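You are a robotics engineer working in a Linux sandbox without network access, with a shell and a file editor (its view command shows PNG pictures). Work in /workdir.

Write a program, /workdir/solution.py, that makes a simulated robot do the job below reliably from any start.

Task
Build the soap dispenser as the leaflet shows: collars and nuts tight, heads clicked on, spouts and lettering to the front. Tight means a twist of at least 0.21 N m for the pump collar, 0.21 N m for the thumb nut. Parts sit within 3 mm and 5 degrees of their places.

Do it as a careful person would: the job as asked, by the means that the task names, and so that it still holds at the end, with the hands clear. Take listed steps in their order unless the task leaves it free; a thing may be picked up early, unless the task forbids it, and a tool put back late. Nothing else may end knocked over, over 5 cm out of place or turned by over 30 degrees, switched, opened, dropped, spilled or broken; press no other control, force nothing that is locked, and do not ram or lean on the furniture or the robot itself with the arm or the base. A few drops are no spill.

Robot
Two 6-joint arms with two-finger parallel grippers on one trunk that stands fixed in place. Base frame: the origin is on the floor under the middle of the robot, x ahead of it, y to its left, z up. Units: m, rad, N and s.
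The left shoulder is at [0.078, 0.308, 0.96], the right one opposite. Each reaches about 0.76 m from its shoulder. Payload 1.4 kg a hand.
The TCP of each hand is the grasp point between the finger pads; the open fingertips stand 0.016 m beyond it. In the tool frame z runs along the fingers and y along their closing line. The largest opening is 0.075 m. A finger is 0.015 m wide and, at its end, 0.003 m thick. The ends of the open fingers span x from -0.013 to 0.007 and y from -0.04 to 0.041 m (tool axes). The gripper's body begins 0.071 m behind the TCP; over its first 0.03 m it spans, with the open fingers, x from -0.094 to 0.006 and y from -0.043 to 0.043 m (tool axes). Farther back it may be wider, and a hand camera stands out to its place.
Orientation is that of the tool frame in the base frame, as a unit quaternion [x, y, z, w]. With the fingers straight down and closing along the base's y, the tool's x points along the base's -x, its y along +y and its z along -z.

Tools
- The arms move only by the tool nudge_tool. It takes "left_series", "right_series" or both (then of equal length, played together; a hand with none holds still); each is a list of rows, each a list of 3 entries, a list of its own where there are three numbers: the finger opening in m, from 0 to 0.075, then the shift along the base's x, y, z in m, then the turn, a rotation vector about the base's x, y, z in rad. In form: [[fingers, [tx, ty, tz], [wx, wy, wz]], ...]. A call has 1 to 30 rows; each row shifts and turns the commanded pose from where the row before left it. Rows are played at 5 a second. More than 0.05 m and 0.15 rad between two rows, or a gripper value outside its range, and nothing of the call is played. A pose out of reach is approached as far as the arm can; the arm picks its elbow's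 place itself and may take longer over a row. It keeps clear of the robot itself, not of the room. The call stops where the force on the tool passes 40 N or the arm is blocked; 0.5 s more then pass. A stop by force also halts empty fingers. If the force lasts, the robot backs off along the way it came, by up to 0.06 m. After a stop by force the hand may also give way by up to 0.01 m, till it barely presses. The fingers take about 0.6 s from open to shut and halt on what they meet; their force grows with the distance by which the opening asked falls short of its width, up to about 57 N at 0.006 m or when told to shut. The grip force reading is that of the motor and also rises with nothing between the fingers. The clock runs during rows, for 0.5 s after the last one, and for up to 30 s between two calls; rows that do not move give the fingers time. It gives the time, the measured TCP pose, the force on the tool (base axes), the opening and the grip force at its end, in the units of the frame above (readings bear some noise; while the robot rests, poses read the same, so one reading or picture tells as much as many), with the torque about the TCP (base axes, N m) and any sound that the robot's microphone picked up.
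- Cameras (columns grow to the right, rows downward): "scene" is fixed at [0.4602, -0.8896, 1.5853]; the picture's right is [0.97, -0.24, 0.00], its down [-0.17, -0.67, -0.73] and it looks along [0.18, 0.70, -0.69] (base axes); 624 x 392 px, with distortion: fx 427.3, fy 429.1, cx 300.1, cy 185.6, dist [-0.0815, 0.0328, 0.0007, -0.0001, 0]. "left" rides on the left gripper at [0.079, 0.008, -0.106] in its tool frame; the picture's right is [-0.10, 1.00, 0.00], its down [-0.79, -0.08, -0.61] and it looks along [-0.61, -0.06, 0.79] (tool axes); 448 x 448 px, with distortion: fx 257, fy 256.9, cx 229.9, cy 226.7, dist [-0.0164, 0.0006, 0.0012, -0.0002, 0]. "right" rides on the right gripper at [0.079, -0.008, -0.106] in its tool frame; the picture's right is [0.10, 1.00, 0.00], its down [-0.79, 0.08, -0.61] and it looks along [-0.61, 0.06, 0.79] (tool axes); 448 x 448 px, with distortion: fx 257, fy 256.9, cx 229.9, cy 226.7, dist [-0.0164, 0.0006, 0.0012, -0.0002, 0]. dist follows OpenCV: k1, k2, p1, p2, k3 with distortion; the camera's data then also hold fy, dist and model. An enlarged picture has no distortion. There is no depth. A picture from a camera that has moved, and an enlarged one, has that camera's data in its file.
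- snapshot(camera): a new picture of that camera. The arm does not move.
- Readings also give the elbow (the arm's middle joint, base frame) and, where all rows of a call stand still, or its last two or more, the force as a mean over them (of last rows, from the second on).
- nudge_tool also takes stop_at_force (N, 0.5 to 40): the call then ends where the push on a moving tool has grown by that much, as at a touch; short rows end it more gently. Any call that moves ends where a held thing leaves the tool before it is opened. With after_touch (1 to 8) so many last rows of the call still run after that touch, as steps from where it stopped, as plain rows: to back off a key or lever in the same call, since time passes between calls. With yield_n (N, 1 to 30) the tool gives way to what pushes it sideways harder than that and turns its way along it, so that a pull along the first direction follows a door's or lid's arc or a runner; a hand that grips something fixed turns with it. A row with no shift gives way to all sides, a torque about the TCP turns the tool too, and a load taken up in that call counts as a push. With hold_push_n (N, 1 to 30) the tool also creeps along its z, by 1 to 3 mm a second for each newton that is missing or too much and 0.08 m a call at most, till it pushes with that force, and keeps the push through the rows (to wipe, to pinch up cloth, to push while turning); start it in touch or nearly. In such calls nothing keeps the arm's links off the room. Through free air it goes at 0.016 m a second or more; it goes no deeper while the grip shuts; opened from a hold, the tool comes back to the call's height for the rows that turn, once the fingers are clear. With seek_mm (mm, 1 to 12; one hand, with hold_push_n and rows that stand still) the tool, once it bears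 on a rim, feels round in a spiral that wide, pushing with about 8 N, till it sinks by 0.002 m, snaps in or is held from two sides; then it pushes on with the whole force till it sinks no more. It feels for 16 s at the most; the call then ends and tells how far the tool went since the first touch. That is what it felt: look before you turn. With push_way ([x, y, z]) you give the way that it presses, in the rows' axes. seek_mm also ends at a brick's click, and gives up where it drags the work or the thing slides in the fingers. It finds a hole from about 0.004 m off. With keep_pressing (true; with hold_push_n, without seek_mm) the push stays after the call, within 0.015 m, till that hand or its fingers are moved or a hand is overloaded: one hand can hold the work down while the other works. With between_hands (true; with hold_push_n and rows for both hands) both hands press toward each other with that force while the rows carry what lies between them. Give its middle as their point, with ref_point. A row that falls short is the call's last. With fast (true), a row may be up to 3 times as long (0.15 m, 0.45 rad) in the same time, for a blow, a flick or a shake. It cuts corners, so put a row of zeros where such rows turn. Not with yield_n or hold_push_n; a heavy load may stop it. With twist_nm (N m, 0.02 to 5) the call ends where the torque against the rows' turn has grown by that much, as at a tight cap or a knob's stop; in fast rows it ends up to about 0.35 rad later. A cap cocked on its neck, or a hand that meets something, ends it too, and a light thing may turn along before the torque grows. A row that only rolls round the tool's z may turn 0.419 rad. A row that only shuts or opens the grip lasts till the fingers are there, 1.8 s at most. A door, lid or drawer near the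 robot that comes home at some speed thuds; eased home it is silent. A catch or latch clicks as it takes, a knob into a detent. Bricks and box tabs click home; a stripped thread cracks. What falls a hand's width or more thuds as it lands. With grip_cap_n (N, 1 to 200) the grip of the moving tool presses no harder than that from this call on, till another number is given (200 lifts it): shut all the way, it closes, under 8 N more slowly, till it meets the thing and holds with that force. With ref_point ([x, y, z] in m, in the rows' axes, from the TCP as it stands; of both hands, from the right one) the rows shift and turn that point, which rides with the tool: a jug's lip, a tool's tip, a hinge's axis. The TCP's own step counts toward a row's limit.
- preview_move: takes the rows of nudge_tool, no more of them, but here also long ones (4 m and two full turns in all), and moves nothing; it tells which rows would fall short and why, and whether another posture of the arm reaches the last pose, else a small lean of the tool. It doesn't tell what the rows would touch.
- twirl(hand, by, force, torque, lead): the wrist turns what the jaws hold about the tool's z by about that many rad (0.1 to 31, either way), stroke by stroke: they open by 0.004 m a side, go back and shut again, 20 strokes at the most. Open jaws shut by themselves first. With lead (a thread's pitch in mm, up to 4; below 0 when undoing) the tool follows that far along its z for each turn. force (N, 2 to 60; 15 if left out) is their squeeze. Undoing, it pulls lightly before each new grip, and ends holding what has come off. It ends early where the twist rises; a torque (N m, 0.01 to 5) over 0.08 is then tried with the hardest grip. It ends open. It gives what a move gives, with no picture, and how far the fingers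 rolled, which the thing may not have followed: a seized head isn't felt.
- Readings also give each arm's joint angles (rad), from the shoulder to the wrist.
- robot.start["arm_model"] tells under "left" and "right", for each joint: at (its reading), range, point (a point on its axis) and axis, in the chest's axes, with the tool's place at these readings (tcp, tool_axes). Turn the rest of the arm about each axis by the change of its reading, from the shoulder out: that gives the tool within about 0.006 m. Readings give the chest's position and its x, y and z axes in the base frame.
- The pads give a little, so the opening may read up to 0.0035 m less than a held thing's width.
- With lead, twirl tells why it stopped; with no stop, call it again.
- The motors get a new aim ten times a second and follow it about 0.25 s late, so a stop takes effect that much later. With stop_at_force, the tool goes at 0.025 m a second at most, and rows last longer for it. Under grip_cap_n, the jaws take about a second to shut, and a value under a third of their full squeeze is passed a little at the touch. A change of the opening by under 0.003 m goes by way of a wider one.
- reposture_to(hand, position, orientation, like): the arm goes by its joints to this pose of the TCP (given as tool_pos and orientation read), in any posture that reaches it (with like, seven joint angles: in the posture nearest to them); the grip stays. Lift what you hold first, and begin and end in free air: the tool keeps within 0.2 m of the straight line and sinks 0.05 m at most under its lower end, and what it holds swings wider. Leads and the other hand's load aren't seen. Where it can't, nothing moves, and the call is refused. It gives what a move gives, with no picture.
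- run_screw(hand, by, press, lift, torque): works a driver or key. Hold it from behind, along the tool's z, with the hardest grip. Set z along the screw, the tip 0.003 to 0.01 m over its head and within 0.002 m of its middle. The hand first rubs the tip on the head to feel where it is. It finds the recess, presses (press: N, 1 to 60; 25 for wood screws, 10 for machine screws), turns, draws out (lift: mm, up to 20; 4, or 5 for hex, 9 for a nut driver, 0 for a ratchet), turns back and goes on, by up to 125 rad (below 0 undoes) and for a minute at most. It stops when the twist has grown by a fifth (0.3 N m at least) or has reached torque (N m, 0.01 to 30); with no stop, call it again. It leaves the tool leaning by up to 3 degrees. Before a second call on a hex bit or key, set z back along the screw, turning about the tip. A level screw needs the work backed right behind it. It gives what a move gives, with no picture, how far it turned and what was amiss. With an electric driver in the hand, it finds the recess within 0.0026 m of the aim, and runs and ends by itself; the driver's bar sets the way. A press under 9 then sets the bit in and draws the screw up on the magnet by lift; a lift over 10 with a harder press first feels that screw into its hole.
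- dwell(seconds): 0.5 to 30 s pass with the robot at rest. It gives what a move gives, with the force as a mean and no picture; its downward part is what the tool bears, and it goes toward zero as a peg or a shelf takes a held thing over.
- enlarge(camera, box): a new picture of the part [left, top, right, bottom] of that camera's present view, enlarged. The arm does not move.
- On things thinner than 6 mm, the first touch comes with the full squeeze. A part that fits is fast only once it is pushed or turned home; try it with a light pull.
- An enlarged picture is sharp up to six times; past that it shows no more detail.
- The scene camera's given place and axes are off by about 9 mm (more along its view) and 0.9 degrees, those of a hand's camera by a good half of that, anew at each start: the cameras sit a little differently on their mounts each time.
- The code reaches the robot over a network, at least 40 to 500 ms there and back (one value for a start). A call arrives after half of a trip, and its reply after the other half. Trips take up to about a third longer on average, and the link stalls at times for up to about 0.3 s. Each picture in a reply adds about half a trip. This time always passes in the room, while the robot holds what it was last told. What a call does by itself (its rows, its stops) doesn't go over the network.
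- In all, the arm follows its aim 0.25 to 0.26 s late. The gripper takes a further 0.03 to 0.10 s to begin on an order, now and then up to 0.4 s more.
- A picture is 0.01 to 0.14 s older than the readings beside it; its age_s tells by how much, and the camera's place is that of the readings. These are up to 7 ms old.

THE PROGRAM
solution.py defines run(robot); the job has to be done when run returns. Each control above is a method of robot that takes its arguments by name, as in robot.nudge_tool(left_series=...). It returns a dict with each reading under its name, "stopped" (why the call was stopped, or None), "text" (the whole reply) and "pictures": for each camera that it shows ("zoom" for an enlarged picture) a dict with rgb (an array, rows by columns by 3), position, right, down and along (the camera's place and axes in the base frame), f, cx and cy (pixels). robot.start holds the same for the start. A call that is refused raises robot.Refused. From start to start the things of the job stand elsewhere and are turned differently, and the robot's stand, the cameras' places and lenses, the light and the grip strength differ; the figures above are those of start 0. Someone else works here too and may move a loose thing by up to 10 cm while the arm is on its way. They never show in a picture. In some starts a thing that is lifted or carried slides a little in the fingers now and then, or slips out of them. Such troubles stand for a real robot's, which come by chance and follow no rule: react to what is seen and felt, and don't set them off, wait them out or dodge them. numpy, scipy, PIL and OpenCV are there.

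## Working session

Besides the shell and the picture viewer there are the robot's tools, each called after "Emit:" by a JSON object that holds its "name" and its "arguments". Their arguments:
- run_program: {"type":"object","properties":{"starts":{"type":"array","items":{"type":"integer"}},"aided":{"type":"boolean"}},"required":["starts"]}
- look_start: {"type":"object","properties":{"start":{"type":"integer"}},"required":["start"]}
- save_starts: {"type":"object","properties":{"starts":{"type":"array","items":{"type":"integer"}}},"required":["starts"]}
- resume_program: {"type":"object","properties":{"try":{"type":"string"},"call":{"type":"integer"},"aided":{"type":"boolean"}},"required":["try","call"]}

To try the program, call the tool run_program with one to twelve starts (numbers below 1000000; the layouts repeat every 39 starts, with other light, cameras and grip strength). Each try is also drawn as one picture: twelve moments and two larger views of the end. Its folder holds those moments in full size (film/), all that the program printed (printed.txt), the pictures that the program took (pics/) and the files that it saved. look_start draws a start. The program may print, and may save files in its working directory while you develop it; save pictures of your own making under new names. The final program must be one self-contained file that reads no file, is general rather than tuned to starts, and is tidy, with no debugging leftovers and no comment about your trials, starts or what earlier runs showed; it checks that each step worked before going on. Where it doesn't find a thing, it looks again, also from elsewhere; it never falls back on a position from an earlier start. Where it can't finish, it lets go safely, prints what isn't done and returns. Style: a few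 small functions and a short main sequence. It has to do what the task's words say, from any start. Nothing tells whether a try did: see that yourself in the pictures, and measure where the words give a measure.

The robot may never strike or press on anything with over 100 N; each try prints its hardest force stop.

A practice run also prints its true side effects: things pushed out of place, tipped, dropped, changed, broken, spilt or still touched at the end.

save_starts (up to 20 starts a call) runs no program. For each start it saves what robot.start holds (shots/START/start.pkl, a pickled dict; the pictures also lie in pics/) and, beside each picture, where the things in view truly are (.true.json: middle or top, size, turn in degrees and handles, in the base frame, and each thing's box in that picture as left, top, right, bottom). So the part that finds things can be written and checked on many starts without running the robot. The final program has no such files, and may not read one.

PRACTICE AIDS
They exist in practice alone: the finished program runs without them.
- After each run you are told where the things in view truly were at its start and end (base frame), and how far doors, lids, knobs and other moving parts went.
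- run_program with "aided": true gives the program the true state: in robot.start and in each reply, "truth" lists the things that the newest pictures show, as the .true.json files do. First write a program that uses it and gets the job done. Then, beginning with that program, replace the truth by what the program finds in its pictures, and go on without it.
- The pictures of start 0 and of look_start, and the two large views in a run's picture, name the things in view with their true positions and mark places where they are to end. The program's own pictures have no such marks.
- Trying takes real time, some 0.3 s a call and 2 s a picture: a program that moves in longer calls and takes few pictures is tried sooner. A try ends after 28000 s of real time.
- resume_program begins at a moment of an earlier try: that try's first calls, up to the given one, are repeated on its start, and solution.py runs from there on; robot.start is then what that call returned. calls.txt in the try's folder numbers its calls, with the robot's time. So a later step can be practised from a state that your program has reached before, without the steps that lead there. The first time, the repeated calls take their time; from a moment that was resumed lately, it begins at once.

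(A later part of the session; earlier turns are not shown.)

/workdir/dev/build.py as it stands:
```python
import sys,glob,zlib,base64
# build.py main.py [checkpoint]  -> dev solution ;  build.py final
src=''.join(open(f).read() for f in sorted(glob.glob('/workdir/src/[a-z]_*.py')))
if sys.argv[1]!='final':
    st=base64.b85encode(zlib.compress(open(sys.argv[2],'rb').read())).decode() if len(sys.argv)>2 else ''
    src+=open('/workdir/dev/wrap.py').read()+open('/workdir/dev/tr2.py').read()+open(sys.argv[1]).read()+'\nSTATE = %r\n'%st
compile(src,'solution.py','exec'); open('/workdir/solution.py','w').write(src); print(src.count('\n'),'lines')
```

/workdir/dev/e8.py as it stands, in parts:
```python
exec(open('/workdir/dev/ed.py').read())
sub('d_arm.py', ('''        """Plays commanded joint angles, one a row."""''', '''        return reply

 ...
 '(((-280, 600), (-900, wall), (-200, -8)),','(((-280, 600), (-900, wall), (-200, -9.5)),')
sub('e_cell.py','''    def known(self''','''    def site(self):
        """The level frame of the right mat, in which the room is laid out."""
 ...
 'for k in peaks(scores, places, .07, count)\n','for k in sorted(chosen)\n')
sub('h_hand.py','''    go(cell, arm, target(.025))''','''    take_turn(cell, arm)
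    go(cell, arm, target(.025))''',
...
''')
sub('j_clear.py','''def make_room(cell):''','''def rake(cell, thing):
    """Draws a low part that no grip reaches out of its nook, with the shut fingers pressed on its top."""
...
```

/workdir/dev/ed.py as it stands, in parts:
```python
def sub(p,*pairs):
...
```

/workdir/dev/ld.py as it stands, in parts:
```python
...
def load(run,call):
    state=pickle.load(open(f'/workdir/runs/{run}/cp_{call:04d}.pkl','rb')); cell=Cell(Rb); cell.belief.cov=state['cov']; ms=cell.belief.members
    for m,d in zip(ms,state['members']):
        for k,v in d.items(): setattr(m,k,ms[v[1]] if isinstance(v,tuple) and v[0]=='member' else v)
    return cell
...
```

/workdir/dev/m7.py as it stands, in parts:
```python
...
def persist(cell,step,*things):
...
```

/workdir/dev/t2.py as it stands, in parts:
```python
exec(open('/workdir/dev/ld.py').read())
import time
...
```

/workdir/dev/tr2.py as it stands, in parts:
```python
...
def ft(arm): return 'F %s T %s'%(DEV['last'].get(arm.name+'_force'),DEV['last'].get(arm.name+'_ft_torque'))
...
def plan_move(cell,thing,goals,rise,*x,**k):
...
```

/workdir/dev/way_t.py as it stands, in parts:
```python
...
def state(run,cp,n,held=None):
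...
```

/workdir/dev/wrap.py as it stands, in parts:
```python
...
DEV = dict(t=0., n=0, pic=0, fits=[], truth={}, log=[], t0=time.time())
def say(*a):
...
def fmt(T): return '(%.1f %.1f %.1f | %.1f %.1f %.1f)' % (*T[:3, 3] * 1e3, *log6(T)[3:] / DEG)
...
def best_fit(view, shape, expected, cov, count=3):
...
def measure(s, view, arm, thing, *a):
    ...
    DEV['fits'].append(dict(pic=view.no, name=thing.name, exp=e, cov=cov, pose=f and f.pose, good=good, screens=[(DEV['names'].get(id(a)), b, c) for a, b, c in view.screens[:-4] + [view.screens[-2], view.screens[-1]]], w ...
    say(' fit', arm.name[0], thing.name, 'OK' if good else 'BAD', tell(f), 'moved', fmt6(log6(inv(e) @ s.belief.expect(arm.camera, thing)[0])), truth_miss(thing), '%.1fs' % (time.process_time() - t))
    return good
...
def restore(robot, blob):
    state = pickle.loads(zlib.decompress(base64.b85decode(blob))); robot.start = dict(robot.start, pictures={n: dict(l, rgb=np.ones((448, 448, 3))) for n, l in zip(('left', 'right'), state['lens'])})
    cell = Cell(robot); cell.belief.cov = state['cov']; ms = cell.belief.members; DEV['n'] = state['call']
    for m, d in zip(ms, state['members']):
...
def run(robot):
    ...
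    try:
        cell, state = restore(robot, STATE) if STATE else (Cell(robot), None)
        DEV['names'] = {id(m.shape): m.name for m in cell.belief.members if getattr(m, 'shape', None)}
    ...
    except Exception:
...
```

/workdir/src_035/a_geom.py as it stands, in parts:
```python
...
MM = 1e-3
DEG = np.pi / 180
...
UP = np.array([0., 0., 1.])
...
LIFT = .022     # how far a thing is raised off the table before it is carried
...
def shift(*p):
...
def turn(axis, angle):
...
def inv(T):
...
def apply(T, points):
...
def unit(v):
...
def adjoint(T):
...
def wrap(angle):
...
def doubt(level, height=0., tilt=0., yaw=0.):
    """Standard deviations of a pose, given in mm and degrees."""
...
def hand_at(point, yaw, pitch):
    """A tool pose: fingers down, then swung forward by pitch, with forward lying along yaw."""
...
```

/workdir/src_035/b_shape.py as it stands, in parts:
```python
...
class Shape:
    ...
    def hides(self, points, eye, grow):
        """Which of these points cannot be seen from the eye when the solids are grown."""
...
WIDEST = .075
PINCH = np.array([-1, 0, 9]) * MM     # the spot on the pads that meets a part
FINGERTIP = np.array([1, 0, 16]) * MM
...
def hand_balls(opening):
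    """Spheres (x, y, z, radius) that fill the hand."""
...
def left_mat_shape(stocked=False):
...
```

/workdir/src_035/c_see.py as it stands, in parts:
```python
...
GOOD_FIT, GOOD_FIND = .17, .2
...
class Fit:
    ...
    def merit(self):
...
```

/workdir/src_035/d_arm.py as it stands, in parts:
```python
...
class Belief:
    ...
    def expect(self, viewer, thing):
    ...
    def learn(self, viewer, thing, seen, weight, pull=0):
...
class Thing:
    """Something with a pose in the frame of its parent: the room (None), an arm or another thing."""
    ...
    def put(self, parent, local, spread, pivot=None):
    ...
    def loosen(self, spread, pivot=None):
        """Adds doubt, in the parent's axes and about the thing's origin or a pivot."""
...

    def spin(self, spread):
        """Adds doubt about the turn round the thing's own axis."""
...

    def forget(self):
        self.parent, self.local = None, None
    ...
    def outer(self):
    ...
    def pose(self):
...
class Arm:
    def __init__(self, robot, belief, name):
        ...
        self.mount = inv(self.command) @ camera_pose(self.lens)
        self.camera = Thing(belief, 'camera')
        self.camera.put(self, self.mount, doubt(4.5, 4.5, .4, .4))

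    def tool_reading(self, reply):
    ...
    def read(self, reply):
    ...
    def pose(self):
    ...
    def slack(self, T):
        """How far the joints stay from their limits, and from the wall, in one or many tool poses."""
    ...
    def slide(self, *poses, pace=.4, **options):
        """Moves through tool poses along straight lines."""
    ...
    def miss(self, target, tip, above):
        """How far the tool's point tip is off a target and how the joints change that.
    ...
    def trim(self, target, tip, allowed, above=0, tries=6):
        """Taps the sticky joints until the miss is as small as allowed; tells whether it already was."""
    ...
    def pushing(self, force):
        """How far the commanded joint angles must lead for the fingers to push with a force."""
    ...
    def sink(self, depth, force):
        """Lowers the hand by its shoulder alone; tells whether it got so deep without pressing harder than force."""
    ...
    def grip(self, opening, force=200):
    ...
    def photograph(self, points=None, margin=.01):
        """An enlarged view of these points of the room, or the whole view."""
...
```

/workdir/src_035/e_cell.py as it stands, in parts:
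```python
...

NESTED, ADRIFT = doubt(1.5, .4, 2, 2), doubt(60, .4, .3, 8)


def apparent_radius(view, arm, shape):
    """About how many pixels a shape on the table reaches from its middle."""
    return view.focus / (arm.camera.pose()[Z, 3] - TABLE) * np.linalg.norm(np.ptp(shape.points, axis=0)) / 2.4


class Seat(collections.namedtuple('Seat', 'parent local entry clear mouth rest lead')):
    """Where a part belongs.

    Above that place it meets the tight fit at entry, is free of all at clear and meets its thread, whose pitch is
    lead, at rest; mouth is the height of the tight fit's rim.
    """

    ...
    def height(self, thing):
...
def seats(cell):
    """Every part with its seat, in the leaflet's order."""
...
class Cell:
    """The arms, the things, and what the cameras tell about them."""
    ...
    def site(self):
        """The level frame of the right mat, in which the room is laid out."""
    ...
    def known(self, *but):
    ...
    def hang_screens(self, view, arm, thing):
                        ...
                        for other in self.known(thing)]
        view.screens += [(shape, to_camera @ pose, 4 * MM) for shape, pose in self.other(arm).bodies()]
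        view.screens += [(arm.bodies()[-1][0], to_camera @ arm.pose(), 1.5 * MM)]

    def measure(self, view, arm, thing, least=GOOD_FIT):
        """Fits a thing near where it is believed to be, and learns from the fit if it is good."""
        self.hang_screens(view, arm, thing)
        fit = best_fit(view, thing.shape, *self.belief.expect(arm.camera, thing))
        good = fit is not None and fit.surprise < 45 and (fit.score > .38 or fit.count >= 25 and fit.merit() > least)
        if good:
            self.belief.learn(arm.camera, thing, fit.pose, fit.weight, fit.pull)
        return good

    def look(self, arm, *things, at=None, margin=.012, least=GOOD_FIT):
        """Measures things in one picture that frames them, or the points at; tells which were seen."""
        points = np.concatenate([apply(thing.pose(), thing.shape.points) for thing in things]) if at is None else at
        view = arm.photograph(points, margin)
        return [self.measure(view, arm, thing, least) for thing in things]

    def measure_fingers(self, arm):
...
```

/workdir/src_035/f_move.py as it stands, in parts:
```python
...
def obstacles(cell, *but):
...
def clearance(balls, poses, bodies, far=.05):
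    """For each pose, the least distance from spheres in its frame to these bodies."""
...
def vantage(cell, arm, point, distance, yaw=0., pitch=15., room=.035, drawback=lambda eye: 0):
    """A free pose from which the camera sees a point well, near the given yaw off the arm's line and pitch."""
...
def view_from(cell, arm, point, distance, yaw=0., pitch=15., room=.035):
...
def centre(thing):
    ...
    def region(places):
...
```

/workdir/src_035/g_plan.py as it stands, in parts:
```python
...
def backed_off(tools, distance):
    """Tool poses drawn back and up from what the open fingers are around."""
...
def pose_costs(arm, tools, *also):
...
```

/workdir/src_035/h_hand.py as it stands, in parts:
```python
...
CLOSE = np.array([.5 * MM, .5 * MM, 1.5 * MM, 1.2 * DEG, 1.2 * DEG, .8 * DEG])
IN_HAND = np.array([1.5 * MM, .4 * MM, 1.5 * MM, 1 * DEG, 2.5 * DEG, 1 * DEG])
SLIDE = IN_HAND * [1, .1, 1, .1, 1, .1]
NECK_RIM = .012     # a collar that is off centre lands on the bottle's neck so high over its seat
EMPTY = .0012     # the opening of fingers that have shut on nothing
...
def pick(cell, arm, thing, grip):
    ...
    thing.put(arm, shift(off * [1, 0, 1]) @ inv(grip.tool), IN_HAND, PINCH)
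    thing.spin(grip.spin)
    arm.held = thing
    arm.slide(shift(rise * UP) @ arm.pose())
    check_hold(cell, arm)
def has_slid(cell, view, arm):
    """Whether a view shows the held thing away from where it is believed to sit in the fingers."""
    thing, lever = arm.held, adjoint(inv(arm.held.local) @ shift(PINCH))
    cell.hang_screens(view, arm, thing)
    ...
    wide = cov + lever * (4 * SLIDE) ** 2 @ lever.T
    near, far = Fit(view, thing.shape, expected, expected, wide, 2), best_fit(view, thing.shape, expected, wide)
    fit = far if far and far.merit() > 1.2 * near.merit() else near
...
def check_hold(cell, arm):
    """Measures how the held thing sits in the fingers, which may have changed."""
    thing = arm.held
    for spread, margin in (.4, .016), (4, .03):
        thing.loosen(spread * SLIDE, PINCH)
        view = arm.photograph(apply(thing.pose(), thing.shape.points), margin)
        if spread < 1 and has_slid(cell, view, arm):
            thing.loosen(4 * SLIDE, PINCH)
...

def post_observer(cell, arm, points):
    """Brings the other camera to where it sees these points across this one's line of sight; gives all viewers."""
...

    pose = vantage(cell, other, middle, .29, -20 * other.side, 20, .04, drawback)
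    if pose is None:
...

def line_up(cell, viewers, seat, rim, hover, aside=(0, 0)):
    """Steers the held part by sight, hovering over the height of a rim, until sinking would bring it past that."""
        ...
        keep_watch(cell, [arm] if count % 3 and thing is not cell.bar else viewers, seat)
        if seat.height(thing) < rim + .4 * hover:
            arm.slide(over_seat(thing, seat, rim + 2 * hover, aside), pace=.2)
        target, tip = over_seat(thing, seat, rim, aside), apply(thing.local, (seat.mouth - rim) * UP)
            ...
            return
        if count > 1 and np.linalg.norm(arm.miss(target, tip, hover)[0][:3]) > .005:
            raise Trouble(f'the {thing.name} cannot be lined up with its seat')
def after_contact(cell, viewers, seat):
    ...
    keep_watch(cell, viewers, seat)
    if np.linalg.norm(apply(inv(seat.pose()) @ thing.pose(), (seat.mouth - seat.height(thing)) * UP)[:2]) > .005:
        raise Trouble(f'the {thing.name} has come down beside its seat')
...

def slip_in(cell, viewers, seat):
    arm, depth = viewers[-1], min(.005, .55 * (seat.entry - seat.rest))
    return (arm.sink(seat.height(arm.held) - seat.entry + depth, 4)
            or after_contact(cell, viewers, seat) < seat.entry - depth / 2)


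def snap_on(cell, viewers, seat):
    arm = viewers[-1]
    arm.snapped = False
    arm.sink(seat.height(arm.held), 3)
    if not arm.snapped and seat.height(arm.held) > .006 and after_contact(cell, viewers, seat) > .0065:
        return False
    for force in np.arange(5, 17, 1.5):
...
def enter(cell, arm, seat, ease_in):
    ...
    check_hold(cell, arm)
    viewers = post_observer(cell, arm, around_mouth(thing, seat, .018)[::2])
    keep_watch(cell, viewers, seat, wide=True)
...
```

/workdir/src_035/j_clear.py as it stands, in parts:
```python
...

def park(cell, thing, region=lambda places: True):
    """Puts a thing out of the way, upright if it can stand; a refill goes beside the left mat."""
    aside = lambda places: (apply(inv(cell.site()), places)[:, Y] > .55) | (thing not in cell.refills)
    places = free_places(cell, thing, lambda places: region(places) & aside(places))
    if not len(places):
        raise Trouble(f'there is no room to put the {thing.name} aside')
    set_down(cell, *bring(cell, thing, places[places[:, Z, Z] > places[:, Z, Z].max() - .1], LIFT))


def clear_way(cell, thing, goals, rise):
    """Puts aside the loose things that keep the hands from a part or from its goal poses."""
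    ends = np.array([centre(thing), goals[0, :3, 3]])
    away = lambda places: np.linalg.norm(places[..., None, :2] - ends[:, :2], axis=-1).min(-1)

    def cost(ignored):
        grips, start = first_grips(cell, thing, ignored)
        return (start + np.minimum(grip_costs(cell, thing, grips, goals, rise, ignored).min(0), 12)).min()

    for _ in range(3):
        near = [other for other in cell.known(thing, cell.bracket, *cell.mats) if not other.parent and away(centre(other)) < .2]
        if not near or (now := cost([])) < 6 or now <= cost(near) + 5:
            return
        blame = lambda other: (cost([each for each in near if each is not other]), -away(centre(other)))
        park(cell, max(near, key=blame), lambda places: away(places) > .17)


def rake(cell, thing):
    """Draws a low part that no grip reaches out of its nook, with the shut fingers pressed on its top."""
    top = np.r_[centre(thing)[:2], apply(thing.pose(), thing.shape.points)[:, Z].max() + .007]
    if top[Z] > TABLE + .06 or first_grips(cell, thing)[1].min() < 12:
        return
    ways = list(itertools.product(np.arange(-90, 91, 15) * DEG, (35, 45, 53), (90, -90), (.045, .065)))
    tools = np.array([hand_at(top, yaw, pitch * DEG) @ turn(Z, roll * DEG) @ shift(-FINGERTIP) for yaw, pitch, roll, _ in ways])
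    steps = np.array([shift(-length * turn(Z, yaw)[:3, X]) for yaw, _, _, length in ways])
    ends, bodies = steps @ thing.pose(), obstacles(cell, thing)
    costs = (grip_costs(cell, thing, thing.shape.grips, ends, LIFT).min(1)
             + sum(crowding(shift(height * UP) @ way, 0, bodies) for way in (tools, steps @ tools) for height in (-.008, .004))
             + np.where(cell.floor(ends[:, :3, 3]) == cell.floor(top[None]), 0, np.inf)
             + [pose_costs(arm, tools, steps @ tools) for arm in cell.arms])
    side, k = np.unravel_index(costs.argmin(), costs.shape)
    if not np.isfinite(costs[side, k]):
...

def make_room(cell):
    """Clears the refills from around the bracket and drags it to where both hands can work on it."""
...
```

```bash
cd /workdir; cat > dev/e9.py <<'EOF'
exec(open('/workdir/dev/ed.py').read())
sub('d_arm.py',('    def spin(self, spread):','    def forget(self):'),'''    def sway(self, twist):
        """Adds doubt along one shift and turn."""
        self.belief.cov[self.slot, self.slot] += np.outer(twist, twist)

''',
"""        self.camera = Thing(belief, 'camera')
        self.camera.put(self, self.mount, doubt(4.5, 4.5, .4, .4))
""","""        self.camera, self.close_up = Thing(belief, 'camera'), Thing(belief, 'close-up')
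        self.camera.put(self, self.mount, doubt(4.5, 4.5, .4, .4))

    def take(self, thing):
        \"\"\"All pictures of a thing in the camera's own hand are alike, so they share one error in depth.\"\"\"
        self.held, sight = thing, apply(inv(self.camera.pose()) @ thing.pose(), thing.shape.middle())
        self.close_up.put(self.camera, np.eye(4), np.zeros(6))
        self.close_up.sway(np.r_[sight * .3 * MM / np.linalg.norm(thing.shape.points.std(0)), 0, 0, 0])

    def eye_on(self, thing):
        return self.close_up if thing is self.held else self.camera
""")
sub('e_cell.py',('    def measure(self','    def look(self'),'''    def measure(self, view, arm, thing, least=GOOD_FIT):
        """Fits a thing near where it is believed to be, and learns from the fit if it is good."""
        self.hang_screens(view, arm, thing)
        expected, cov = self.belief.expect(arm.eye_on(thing), thing)
        fit = best_fit(view, thing.shape, expected, cov)
        if not convincing(fit, least) and thing is self.other(arm).held:
            fit = best_fit(view, thing.shape, expected, cov + slide_doubt(thing))
            if not convincing(fit, 1.5 * least) or fit.count < 50:
                return False
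            thing.loosen(4 * SLIDE, PINCH)
        if convincing(fit, least):
            self.belief.learn(arm.eye_on(thing), thing, fit.pose, fit.weight, fit.pull)
        return convincing(fit, least)

''',
'''NESTED, ADRIFT = doubt(1.5, .4, 2, 2), doubt(60, .4, .3, 8)
''','''NESTED, ADRIFT = doubt(1.5, .4, 2, 2), doubt(60, .4, .3, 8)
IN_HAND = np.array([1.5 * MM, .4 * MM, 1.5 * MM, 1 * DEG, 2.5 * DEG, 1 * DEG])
SLIDE = IN_HAND * [1, .1, 1, .1, 1, .1]


def slide_doubt(thing):
    """The doubt that a slide in the fingers adds to a held thing's pose."""
    lever = adjoint(inv(thing.local) @ shift(PINCH))
    return lever * (4 * SLIDE) ** 2 @ lever.T


def convincing(fit, least):
    return bool(fit and fit.surprise < 45 and fit.tint > .15 and (fit.score > .38 or fit.count >= 25 and fit.merit() > least))
''')
sub('h_hand.py',('IN_HAND = ','NECK_RIM'),'',
'''    thing.spin(grip.spin)
    arm.held = thing
''','''    thing.sway(np.r_[0, 0, 0, grip.spin * thing.local[:3, Z]])
    arm.take(thing)
''',
('    thing, lever = arm.held, adjoint','    near, far = '),'''    thing = arm.held
    cell.hang_screens(view, arm, thing)
    expected, cov = cell.belief.expect(arm.close_up, thing)
    wide = cov + slide_doubt(thing)
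''',
('def post_observer','    pose = vantage(cell, other'),'''def post_observer(cell, arm, seat):
    """Brings the other camera to where it will see the held part enter, across this one's sight; gives all viewers."""
    other, points = cell.other(arm), around_mouth(arm.held, seat, .018)[::2]
    middle, lowered = points.mean(0), shift((seat.entry + .003 - seat.height(arm.held)) * UP)
    screens = [(*body, 0) for body in obstacles(cell, arm.held)] + [(shape, lowered @ pose, .002) for shape, pose in arm.bodies()]
    sight = unit(middle - (lowered @ arm.camera.pose())[:3, 3])

    def drawback(eye):
        hidden = [shape.hides(apply(inv(pose), points), apply(inv(pose), eye), margin) for shape, pose, margin in screens]
        return 16 * np.any(hidden, 0).mean() + 12 * (unit(middle - eye) @ sight) ** 2

''',
'post_observer(cell, arm, around_mouth(thing, seat, .018)[::2])','post_observer(cell, arm, seat)',
'''        if seat.height(thing) < rim + .4 * hover:
''','''        if seat.height(thing) < rim - .003 and beside(thing, seat) < .002:
            return
        if seat.height(thing) < rim + .4 * hover:
''',
'np.linalg.norm(arm.miss(target, tip, hover)[0][:3]) > .005','np.linalg.norm(arm.miss(target, tip, hover)[0][:2]) > .005',
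'''def line_up(''','''def beside(thing, seat):
    """How far a part is off its seat's axis at the rim."""
    return np.linalg.norm(apply(inv(seat.pose()) @ thing.pose(), (seat.mouth - seat.height(thing)) * UP)[:2])


def line_up(''',
'np.linalg.norm(apply(inv(seat.pose()) @ thing.pose(), (seat.mouth - seat.height(thing)) * UP)[:2]) > .005:','beside(thing, seat) > .005:',
('def slip_in','def snap_on'),'''def slip_in(cell, viewers, seat):
    """Sinks the held part past the rim of its seat; if it comes down on the rim, that tells its height."""
    arm, thing, depth = viewers[-1], viewers[-1].held, min(.005, .55 * (seat.entry - seat.rest))
    if arm.sink(seat.height(thing) - seat.entry + depth, 4) or after_contact(cell, viewers, seat) < seat.entry - depth / 2:
        return True
    if not seat.lead and abs(lift := seat.entry - seat.height(thing)) < .0016:
        on_rim = inv(seat.parent.pose()) @ thing.pose() @ shift(lift * UP)
        cell.belief.learn(seat.parent, thing, on_rim, np.diag(np.arange(6) == Z) / (.4 * MM) ** 2)
    return False


''')
sub('e_cell.py','(shape, to_camera @ pose, 4 * MM) for','(shape, to_camera @ pose, 3 * MM) for')
sub('j_clear.py',('def park(','def make_room'),'''def park(cell, thing, region=lambda places: True):
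    """Puts a thing out of the way, upright if it can stand, a refill beside the left mat; tells whether there was room."""
    aside = lambda places: (apply(inv(cell.site()), places)[:, Y] > .55) | (thing not in cell.refills)
    places = free_places(cell, thing, lambda places: region(places) & aside(places))
    if len(places):
        set_down(cell, *bring(cell, thing, places[places[:, Z, Z] > places[:, Z, Z].max() - .1], LIFT))
    return len(places) > 0


def clear_way(cell, thing, goals, rise):
    """Puts aside the loose things that keep the hands from a part or from its goal poses."""
    ends = np.array([centre(thing), goals[0, :3, 3]])
    away = lambda places: np.linalg.norm(places[..., None, :2] - ends[:, :2], axis=-1).min(-1)

    def cost(ignored):
        grips, start = first_grips(cell, thing, ignored)
        return (start + np.minimum(grip_costs(cell, thing, grips, goals, rise, ignored).min(0), 12)).min()

    for _ in range(3):
        near = [other for other in cell.known(thing, cell.bracket, *cell.mats) if not other.parent and away(centre(other)) < .24]
        if not near or (now := cost([])) < 6 or now <= cost(near) + 5:
            return
        other = max(near, key=lambda other: (cost([each for each in near if each is not other]), -away(centre(other))))
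        if not park(cell, other, lambda places: away(places) > max(away(centre(other)) + .05, .17)):
            return


def hook_behind(thing, yaw, pitch, roll, depth):
    """The tool pose in which the shut fingers slant over a round part and reach so deep down behind it."""
    beyond = np.ptp(thing.shape.points[:, Y]) / 2 + .003 + depth * np.tan(pitch + 10 * DEG)
    tip = apply(thing.pose(), (thing.shape.points[:, Z].max() - depth) * UP) + beyond * turn(Z, yaw)[:3, X]
    return hand_at(tip, yaw, pitch) @ turn(Z, roll) @ shift(-FINGERTIP)


def rake(cell, thing):
    """Draws a low, round part that no grip reaches out of its nook."""
    if thing not in cell.collars + cell.nuts or first_grips(cell, thing)[1].min() < 12:
        return
    draws = list(itertools.product(np.arange(-60, 61, 10) * DEG, (.045, .065, .085)))
    hooks = list(itertools.product(np.arange(36, 65, 4) * DEG, (np.pi / 2, -np.pi / 2), (.004, .008)))
    steps = np.array([shift(-length * turn(Z, yaw)[:3, X]) for yaw, length in draws])
    tools, bodies = np.array([[hook_behind(thing, yaw, *hook) for hook in hooks] for yaw, _ in draws]), obstacles(cell, thing)
    poses = tools, shift(.006 * UP) @ tools, steps[:, None] @ tools
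    costs = (grip_costs(cell, thing, thing.shape.grips, steps @ thing.pose(), LIFT).min(1)[:, None]
             + sum(crowding(way.reshape(-1, 4, 4), 0, bodies) for way in poses).reshape(tools.shape[:2])
             - 750 * np.array(hooks)[:, 2] + [pose_costs(arm, *poses) for arm in cell.arms])
    side, draw, hook = np.unravel_index(costs.argmin(), costs.shape)
    if not np.isfinite(costs.min()):
        return
    arm, step, tool = cell.arms[side], steps[draw], inv(thing.pose()) @ poses[1][draw, hook]
    take_turn(cell, arm)
    arm.grip(0, LIGHT_GRIP)
    go(cell, arm, thing.pose() @ tool @ shift(0, 0, -.06))
    see(cell, arm, thing, doubt(2, .2, .2, 2))
    arm.slide(thing.pose() @ tool, pace=.2)
    arm.trim(thing.pose() @ tool, FINGERTIP, 4 * CLOSE, tries=3)
    arm.sink(.005, 1)
    arm.slide(step @ arm.pose(), pace=.15, lead=arm.pushing(unit(step[:3, 3]) - UP))
    thing.put(None, step @ thing.pose(), doubt(8, .4, .3, 20))
    arm.slide(backed_off(arm.pose(), .04))
    arm.opening = WIDEST
    view_from(cell, arm, centre(thing), .22, 0, 20)
    see(cell, arm, thing, doubt(2, .2, .2, 2))


''')
EOF
python3 dev/e9.py; python3 - <<'EOF'
s=open('/workdir/dev/wrap.py').read()
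s=s.replace("cell = Cell(robot); cell.belief.cov = state['cov']; ms = cell.belief.members; DEV['n'] = state['call']",
"cell = Cell(robot); ms = cell.belief.members; DEV['n'] = state['call']\n    if len(ms) > len(state['members']): ms = [m for m in ms if m.name != 'close-up']\n    ids = np.concatenate([np.arange(m.slot.start, m.slot.stop) for m in ms]); cell.belief.cov[np.ix_(ids, ids)] = state['cov']")
s=s.replace("s.belief.expect(arm.camera, thing)[0])), truth_miss","s.belief.expect(arm.eye_on(thing), thing)[0])), truth_miss")
open('/workdir/dev/wrap.py','w').write(s)
s=open('/workdir/dev/ld.py').read()
s=s.replace("cell.belief.cov=state['cov']; ms=cell.belief.members","ms=cell.belief.members\n    if len(ms) > len(state['members']): ms = [m for m in ms if m.name != 'close-up']\n    ids = np.concatenate([np.arange(m.slot.start, m.slot.stop) for m in ms]); cell.belief.cov[np.ix_(ids, ids)] = state['cov']")
open('/workdir/dev/ld.py','w').write(s)
EOF
grep -n "post_observer\|_post" dev/tr2.py dev/m7.py | cut -c1-160; tail -12 dev/tr2.py | cut -c1-200
cat > dev/t1.py <<'EOF'
exec(open('/workdir/dev/ld.py').read())
import time
cell=load('035_start56',168); th=cell.plates[2]; seat=cell.seats[th]
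goals, rise = seat.pose() @ th.shape.turns, seat.clear + .018
def bring(cell,thing,places,rise):
    a,g,e,f=plan_move(cell,thing,places,rise); print('park',thing.name,fmt(thing.pose()),'->',fmt(e),f); thing.local=e; return a,e
def set_down(*a): pass
clear_way(cell,th,goals,rise); a,g,e,f=plan_move(cell,th,goals,rise); print(a.name,g.width,f)
cell=load('035_start86',704); th=cell.collars[1]; th.local[:2,3]=[.531+.0035,-.2225-.0008]
class Stop(Exception): pass
def take_turn(*a): pass
Arm.grip=lambda *a:0
def go(cell,arm,T): print(arm.name,fmt(T),T[:3,2],arm.slack(T),clearance(hand_balls(0),T[None],obstacles(cell))); raise Stop
t=time.time()
try: rake(cell,th)
except Stop: print(time.time()-t)
EOF
python3 dev/t1.py
```

```text
dev/tr2.py:1:for n in('calibrate','take_stock','comb','pick','set_down','enter','push_home','post_observer','let_go','start_thread','screw_down','click_on','dra
Arm.grip=grip
_watch=watch_seat
def watch_seat(cell,arm,thing,seat,*x,**k):
    ok=_watch(cell,arm,thing,seat,*x,**k); c=cell.belief.expect(seat.parent,thing)[1]; say('  SEAT',thing.name,thing in ok and len(ok)>1,fmt(inv(seat.pose())@thing.pose()),'sd',np.sqrt(np.diag(c))[:3]
_stroke=stroke
def stroke(arm,tools,drop,*a):
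    _stroke(arm,tools,drop,*a); say('  stroke',arm.name,len(tools),'miss',fmt6(gap(arm.pose()@shift(PINCH),shift(-drop*UP)@tools[-1]@shift(PINCH))),ft(arm))
_tighten=tighten
def tighten(arm,thing,f):
    n=DEV['n']; a=arm.pose()@shift(PINCH); ok=_tighten(arm,thing,f); say('  TIGHTEN',ok,f,DEV['n']-n,fmt6(gap(a,arm.pose()@shift(PINCH))),ft(arm))
    if ok and DEV.get('strip'): DEV['strip'](arm,thing)
    return ok
park orange refill (364.0 385.6 749.9 | 0.6 0.5 20.0) -> (385.9 445.1 750.0 | 0.0 0.0 40.0) True
park orange refill (385.9 445.1 750.0 | 0.0 0.0 40.0) -> (285.9 485.0 750.0 | 0.0 0.0 60.0) True
left 0.004 True
right (501.0 -218.4 823.8 | 102.9 86.3 42.1) [ 0.78 -0.14 -0.62] 0.24783451286270575 [0.03]
2.841632604598999
```

```bash
cd /workdir; sed -i "s/restore(robot, STATE) if STATE else/restore(robot, STATE) if STATE and robot.start.get('time', 0) > 1 else/" dev/wrap.py; cp dev/m7.py dev/m8.py; cat >> dev/m8.py <<'EOF'
_dm=dev_main
def dev_main(cell,state):
    if not state: return _dm(cell,state)
    DEV['done']=list(state['extra']['done']); cell.mats[0].shape=left_mat_shape()
    _sl=Arm.slide; 
    global rake
    _rake=rake
    def rake(cell,thing):
        def slide(s,*a,**k):
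            _sl(s,*a,**k); say('  tip',(apply(s.pose(),FINGERTIP)-thing.pose()[:3,3])*1e3,ft(s)); s.photograph(apply(s.pose(),FINGERTIP)[None],.06); cv2.imwrite('r%04d.jpg'%DEV['n'],DEV['picture']['rgb'][::-1,::-1,::-1])
        Arm.slide=slide
        try: _rake(cell,thing)
        finally: Arm.slide=_sl
    persist(cell,install,cell.collars[1])
EOF
python3 dev/build.py dev/m8.py runs/035_start86/cp_0704.pkl; timeout 170 python3 dev/mock.py 2 2>&1 | tail -5 | cut -c1-200; grep -c . dev/mock2/log.txt; grep "Trace\|EXC\|Error\|CHECKP" dev/mock2/log.txt | head; grep " SEAT" dev/mock2/log.txt | head -5 | cut -c1-130
```

```text
2453 lines
220
 120.0 c73 CHECKPOINT survey
 146.5 c90 CHECKPOINT make_room
 170.3 c104   SEAT orange plate True (-1.0 2.0 20.8 | 0.7 0.7 0.1) sd [0.4 0.3 0.2] true [ 381.4 -143.4  800.8] yaw 0 tilt 0
 172.9 c107   SEAT orange plate True (2.6 -2.6 31.5 | -1.2 -0.9 0.1) sd [0.3 0.2 0.2] true [ 384.4 -147.8  811.6] yaw 0 tilt 0
 177.6 c111   SEAT orange plate True (1.2 -1.5 16.1 | -0.4 -0.2 0.1) sd [0.5 0.2 0.2] true [ 383.2 -146.6  796.2] yaw 0 tilt 0
 182.2 c116   SEAT orange plate True (-5.2 7.0 -11.0 | 2.1 4.0 0.1) sd [1.  0.3 0.3] true [ 378.6 -138.6  768.2] yaw 0 tilt 0
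 207.2 c131   SEAT orange plate True (-0.8 1.4 21.1 | 0.6 4.0 -0.1) sd [0.3 0.3 0.2] true [ 381.1 -143.8  801.3] yaw 0 tilt 0
```

Emit:
{"name": "resume_program", "arguments": {"try": "035_start86", "call": 704, "aided": true}}

```text
start 86: the program ran to its end; ended at 1574 s after 107 calls; force stops 0; side effects: none; picture: runs/036_start86/film.png
truly, at the start (base frame, m): dispenser bracket middle [0.424, 0.036, 0.818], turned 29.0 degrees; shampoo plate middle [0.426, 0.382, 0.773], turned -91.0 degrees; shampoo refill middle [0.465, 0.181, 0.812], turned 150.0 degrees; pump insert middle [0.545, -0.173, 0.831], turned -90.0 degrees; conditioner plate middle [0.424, 0.292, 0.773], turned -91.0 degrees; conditioner refill middle [0.618, 0.427, 0.812], turned -1.0 degrees; pump insert middle [0.545, -0.235, 0.831], turned -90.0 degrees; body wash plate middle [0.427, 0.472, 0.773], turned -91.0 degrees; body wash refill middle [0.505, 0.463, 0.82], turned 74.0 degrees; pump insert middle [0.545, -0.297, 0.831], turned -90.0 degrees; lock bar middle [0.351, 0.383, 0.77], turned -91.0 degrees; pump collar middle [0.478, -0.165, 0.766], turned -90.0 degrees; pump head middle [0.407, -0.165, 0.768], turned -90.0 degrees; pump collar middle [0.478, -0.235, 0.766], turned -90.0 degrees; pump head middle [0.407, -0.235, 0.768], turned -90.0 degrees; pump collar middle [0.478, -0.305, 0.766], turned -90.0 degrees
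truly, at the end (base frame, m): dispenser bracket middle [0.398, 0.046, 0.818], turned -84.0 degrees; shampoo plate middle [0.363, 0.111, 0.78], turned -85.0 degrees; shampoo refill middle [0.398, 0.115, 0.817], turned 96.0 degrees; pump insert middle [0.545, -0.173, 0.831], turned -90.0 degrees; conditioner plate middle [0.37, 0.044, 0.78], turned -85.0 degrees; conditioner refill middle [0.404, 0.047, 0.817], turned -86.0 degrees; pump insert middle [0.484, 0.151, 0.758], turned 164.0 degrees; body wash plate middle [0.377, -0.024, 0.78], turned -83.0 degrees; body wash refill middle [0.411, -0.021, 0.817], turned 95.0 degrees; pump insert middle [0.545, -0.297, 0.831], turned -90.0 degrees; lock bar middle [0.351, 0.383, 0.77], turned -91.0 degrees; pump collar middle [0.478, -0.165, 0.766], turned -90.0 degrees; pump head middle [0.407, -0.165, 0.768], turned -90.0 degrees; pump collar middle [0.478, -0.235, 0.766], turned -90.0 degrees; pump head middle [0.407, -0.235, 0.768], turned -90.0 degrees; pump collar middle [0.404, 0.047, 0.875], turned -37.0 degrees
c709 collar 2: the collar 2 is not where it should be
t 1573 calls 811 real 1207
```

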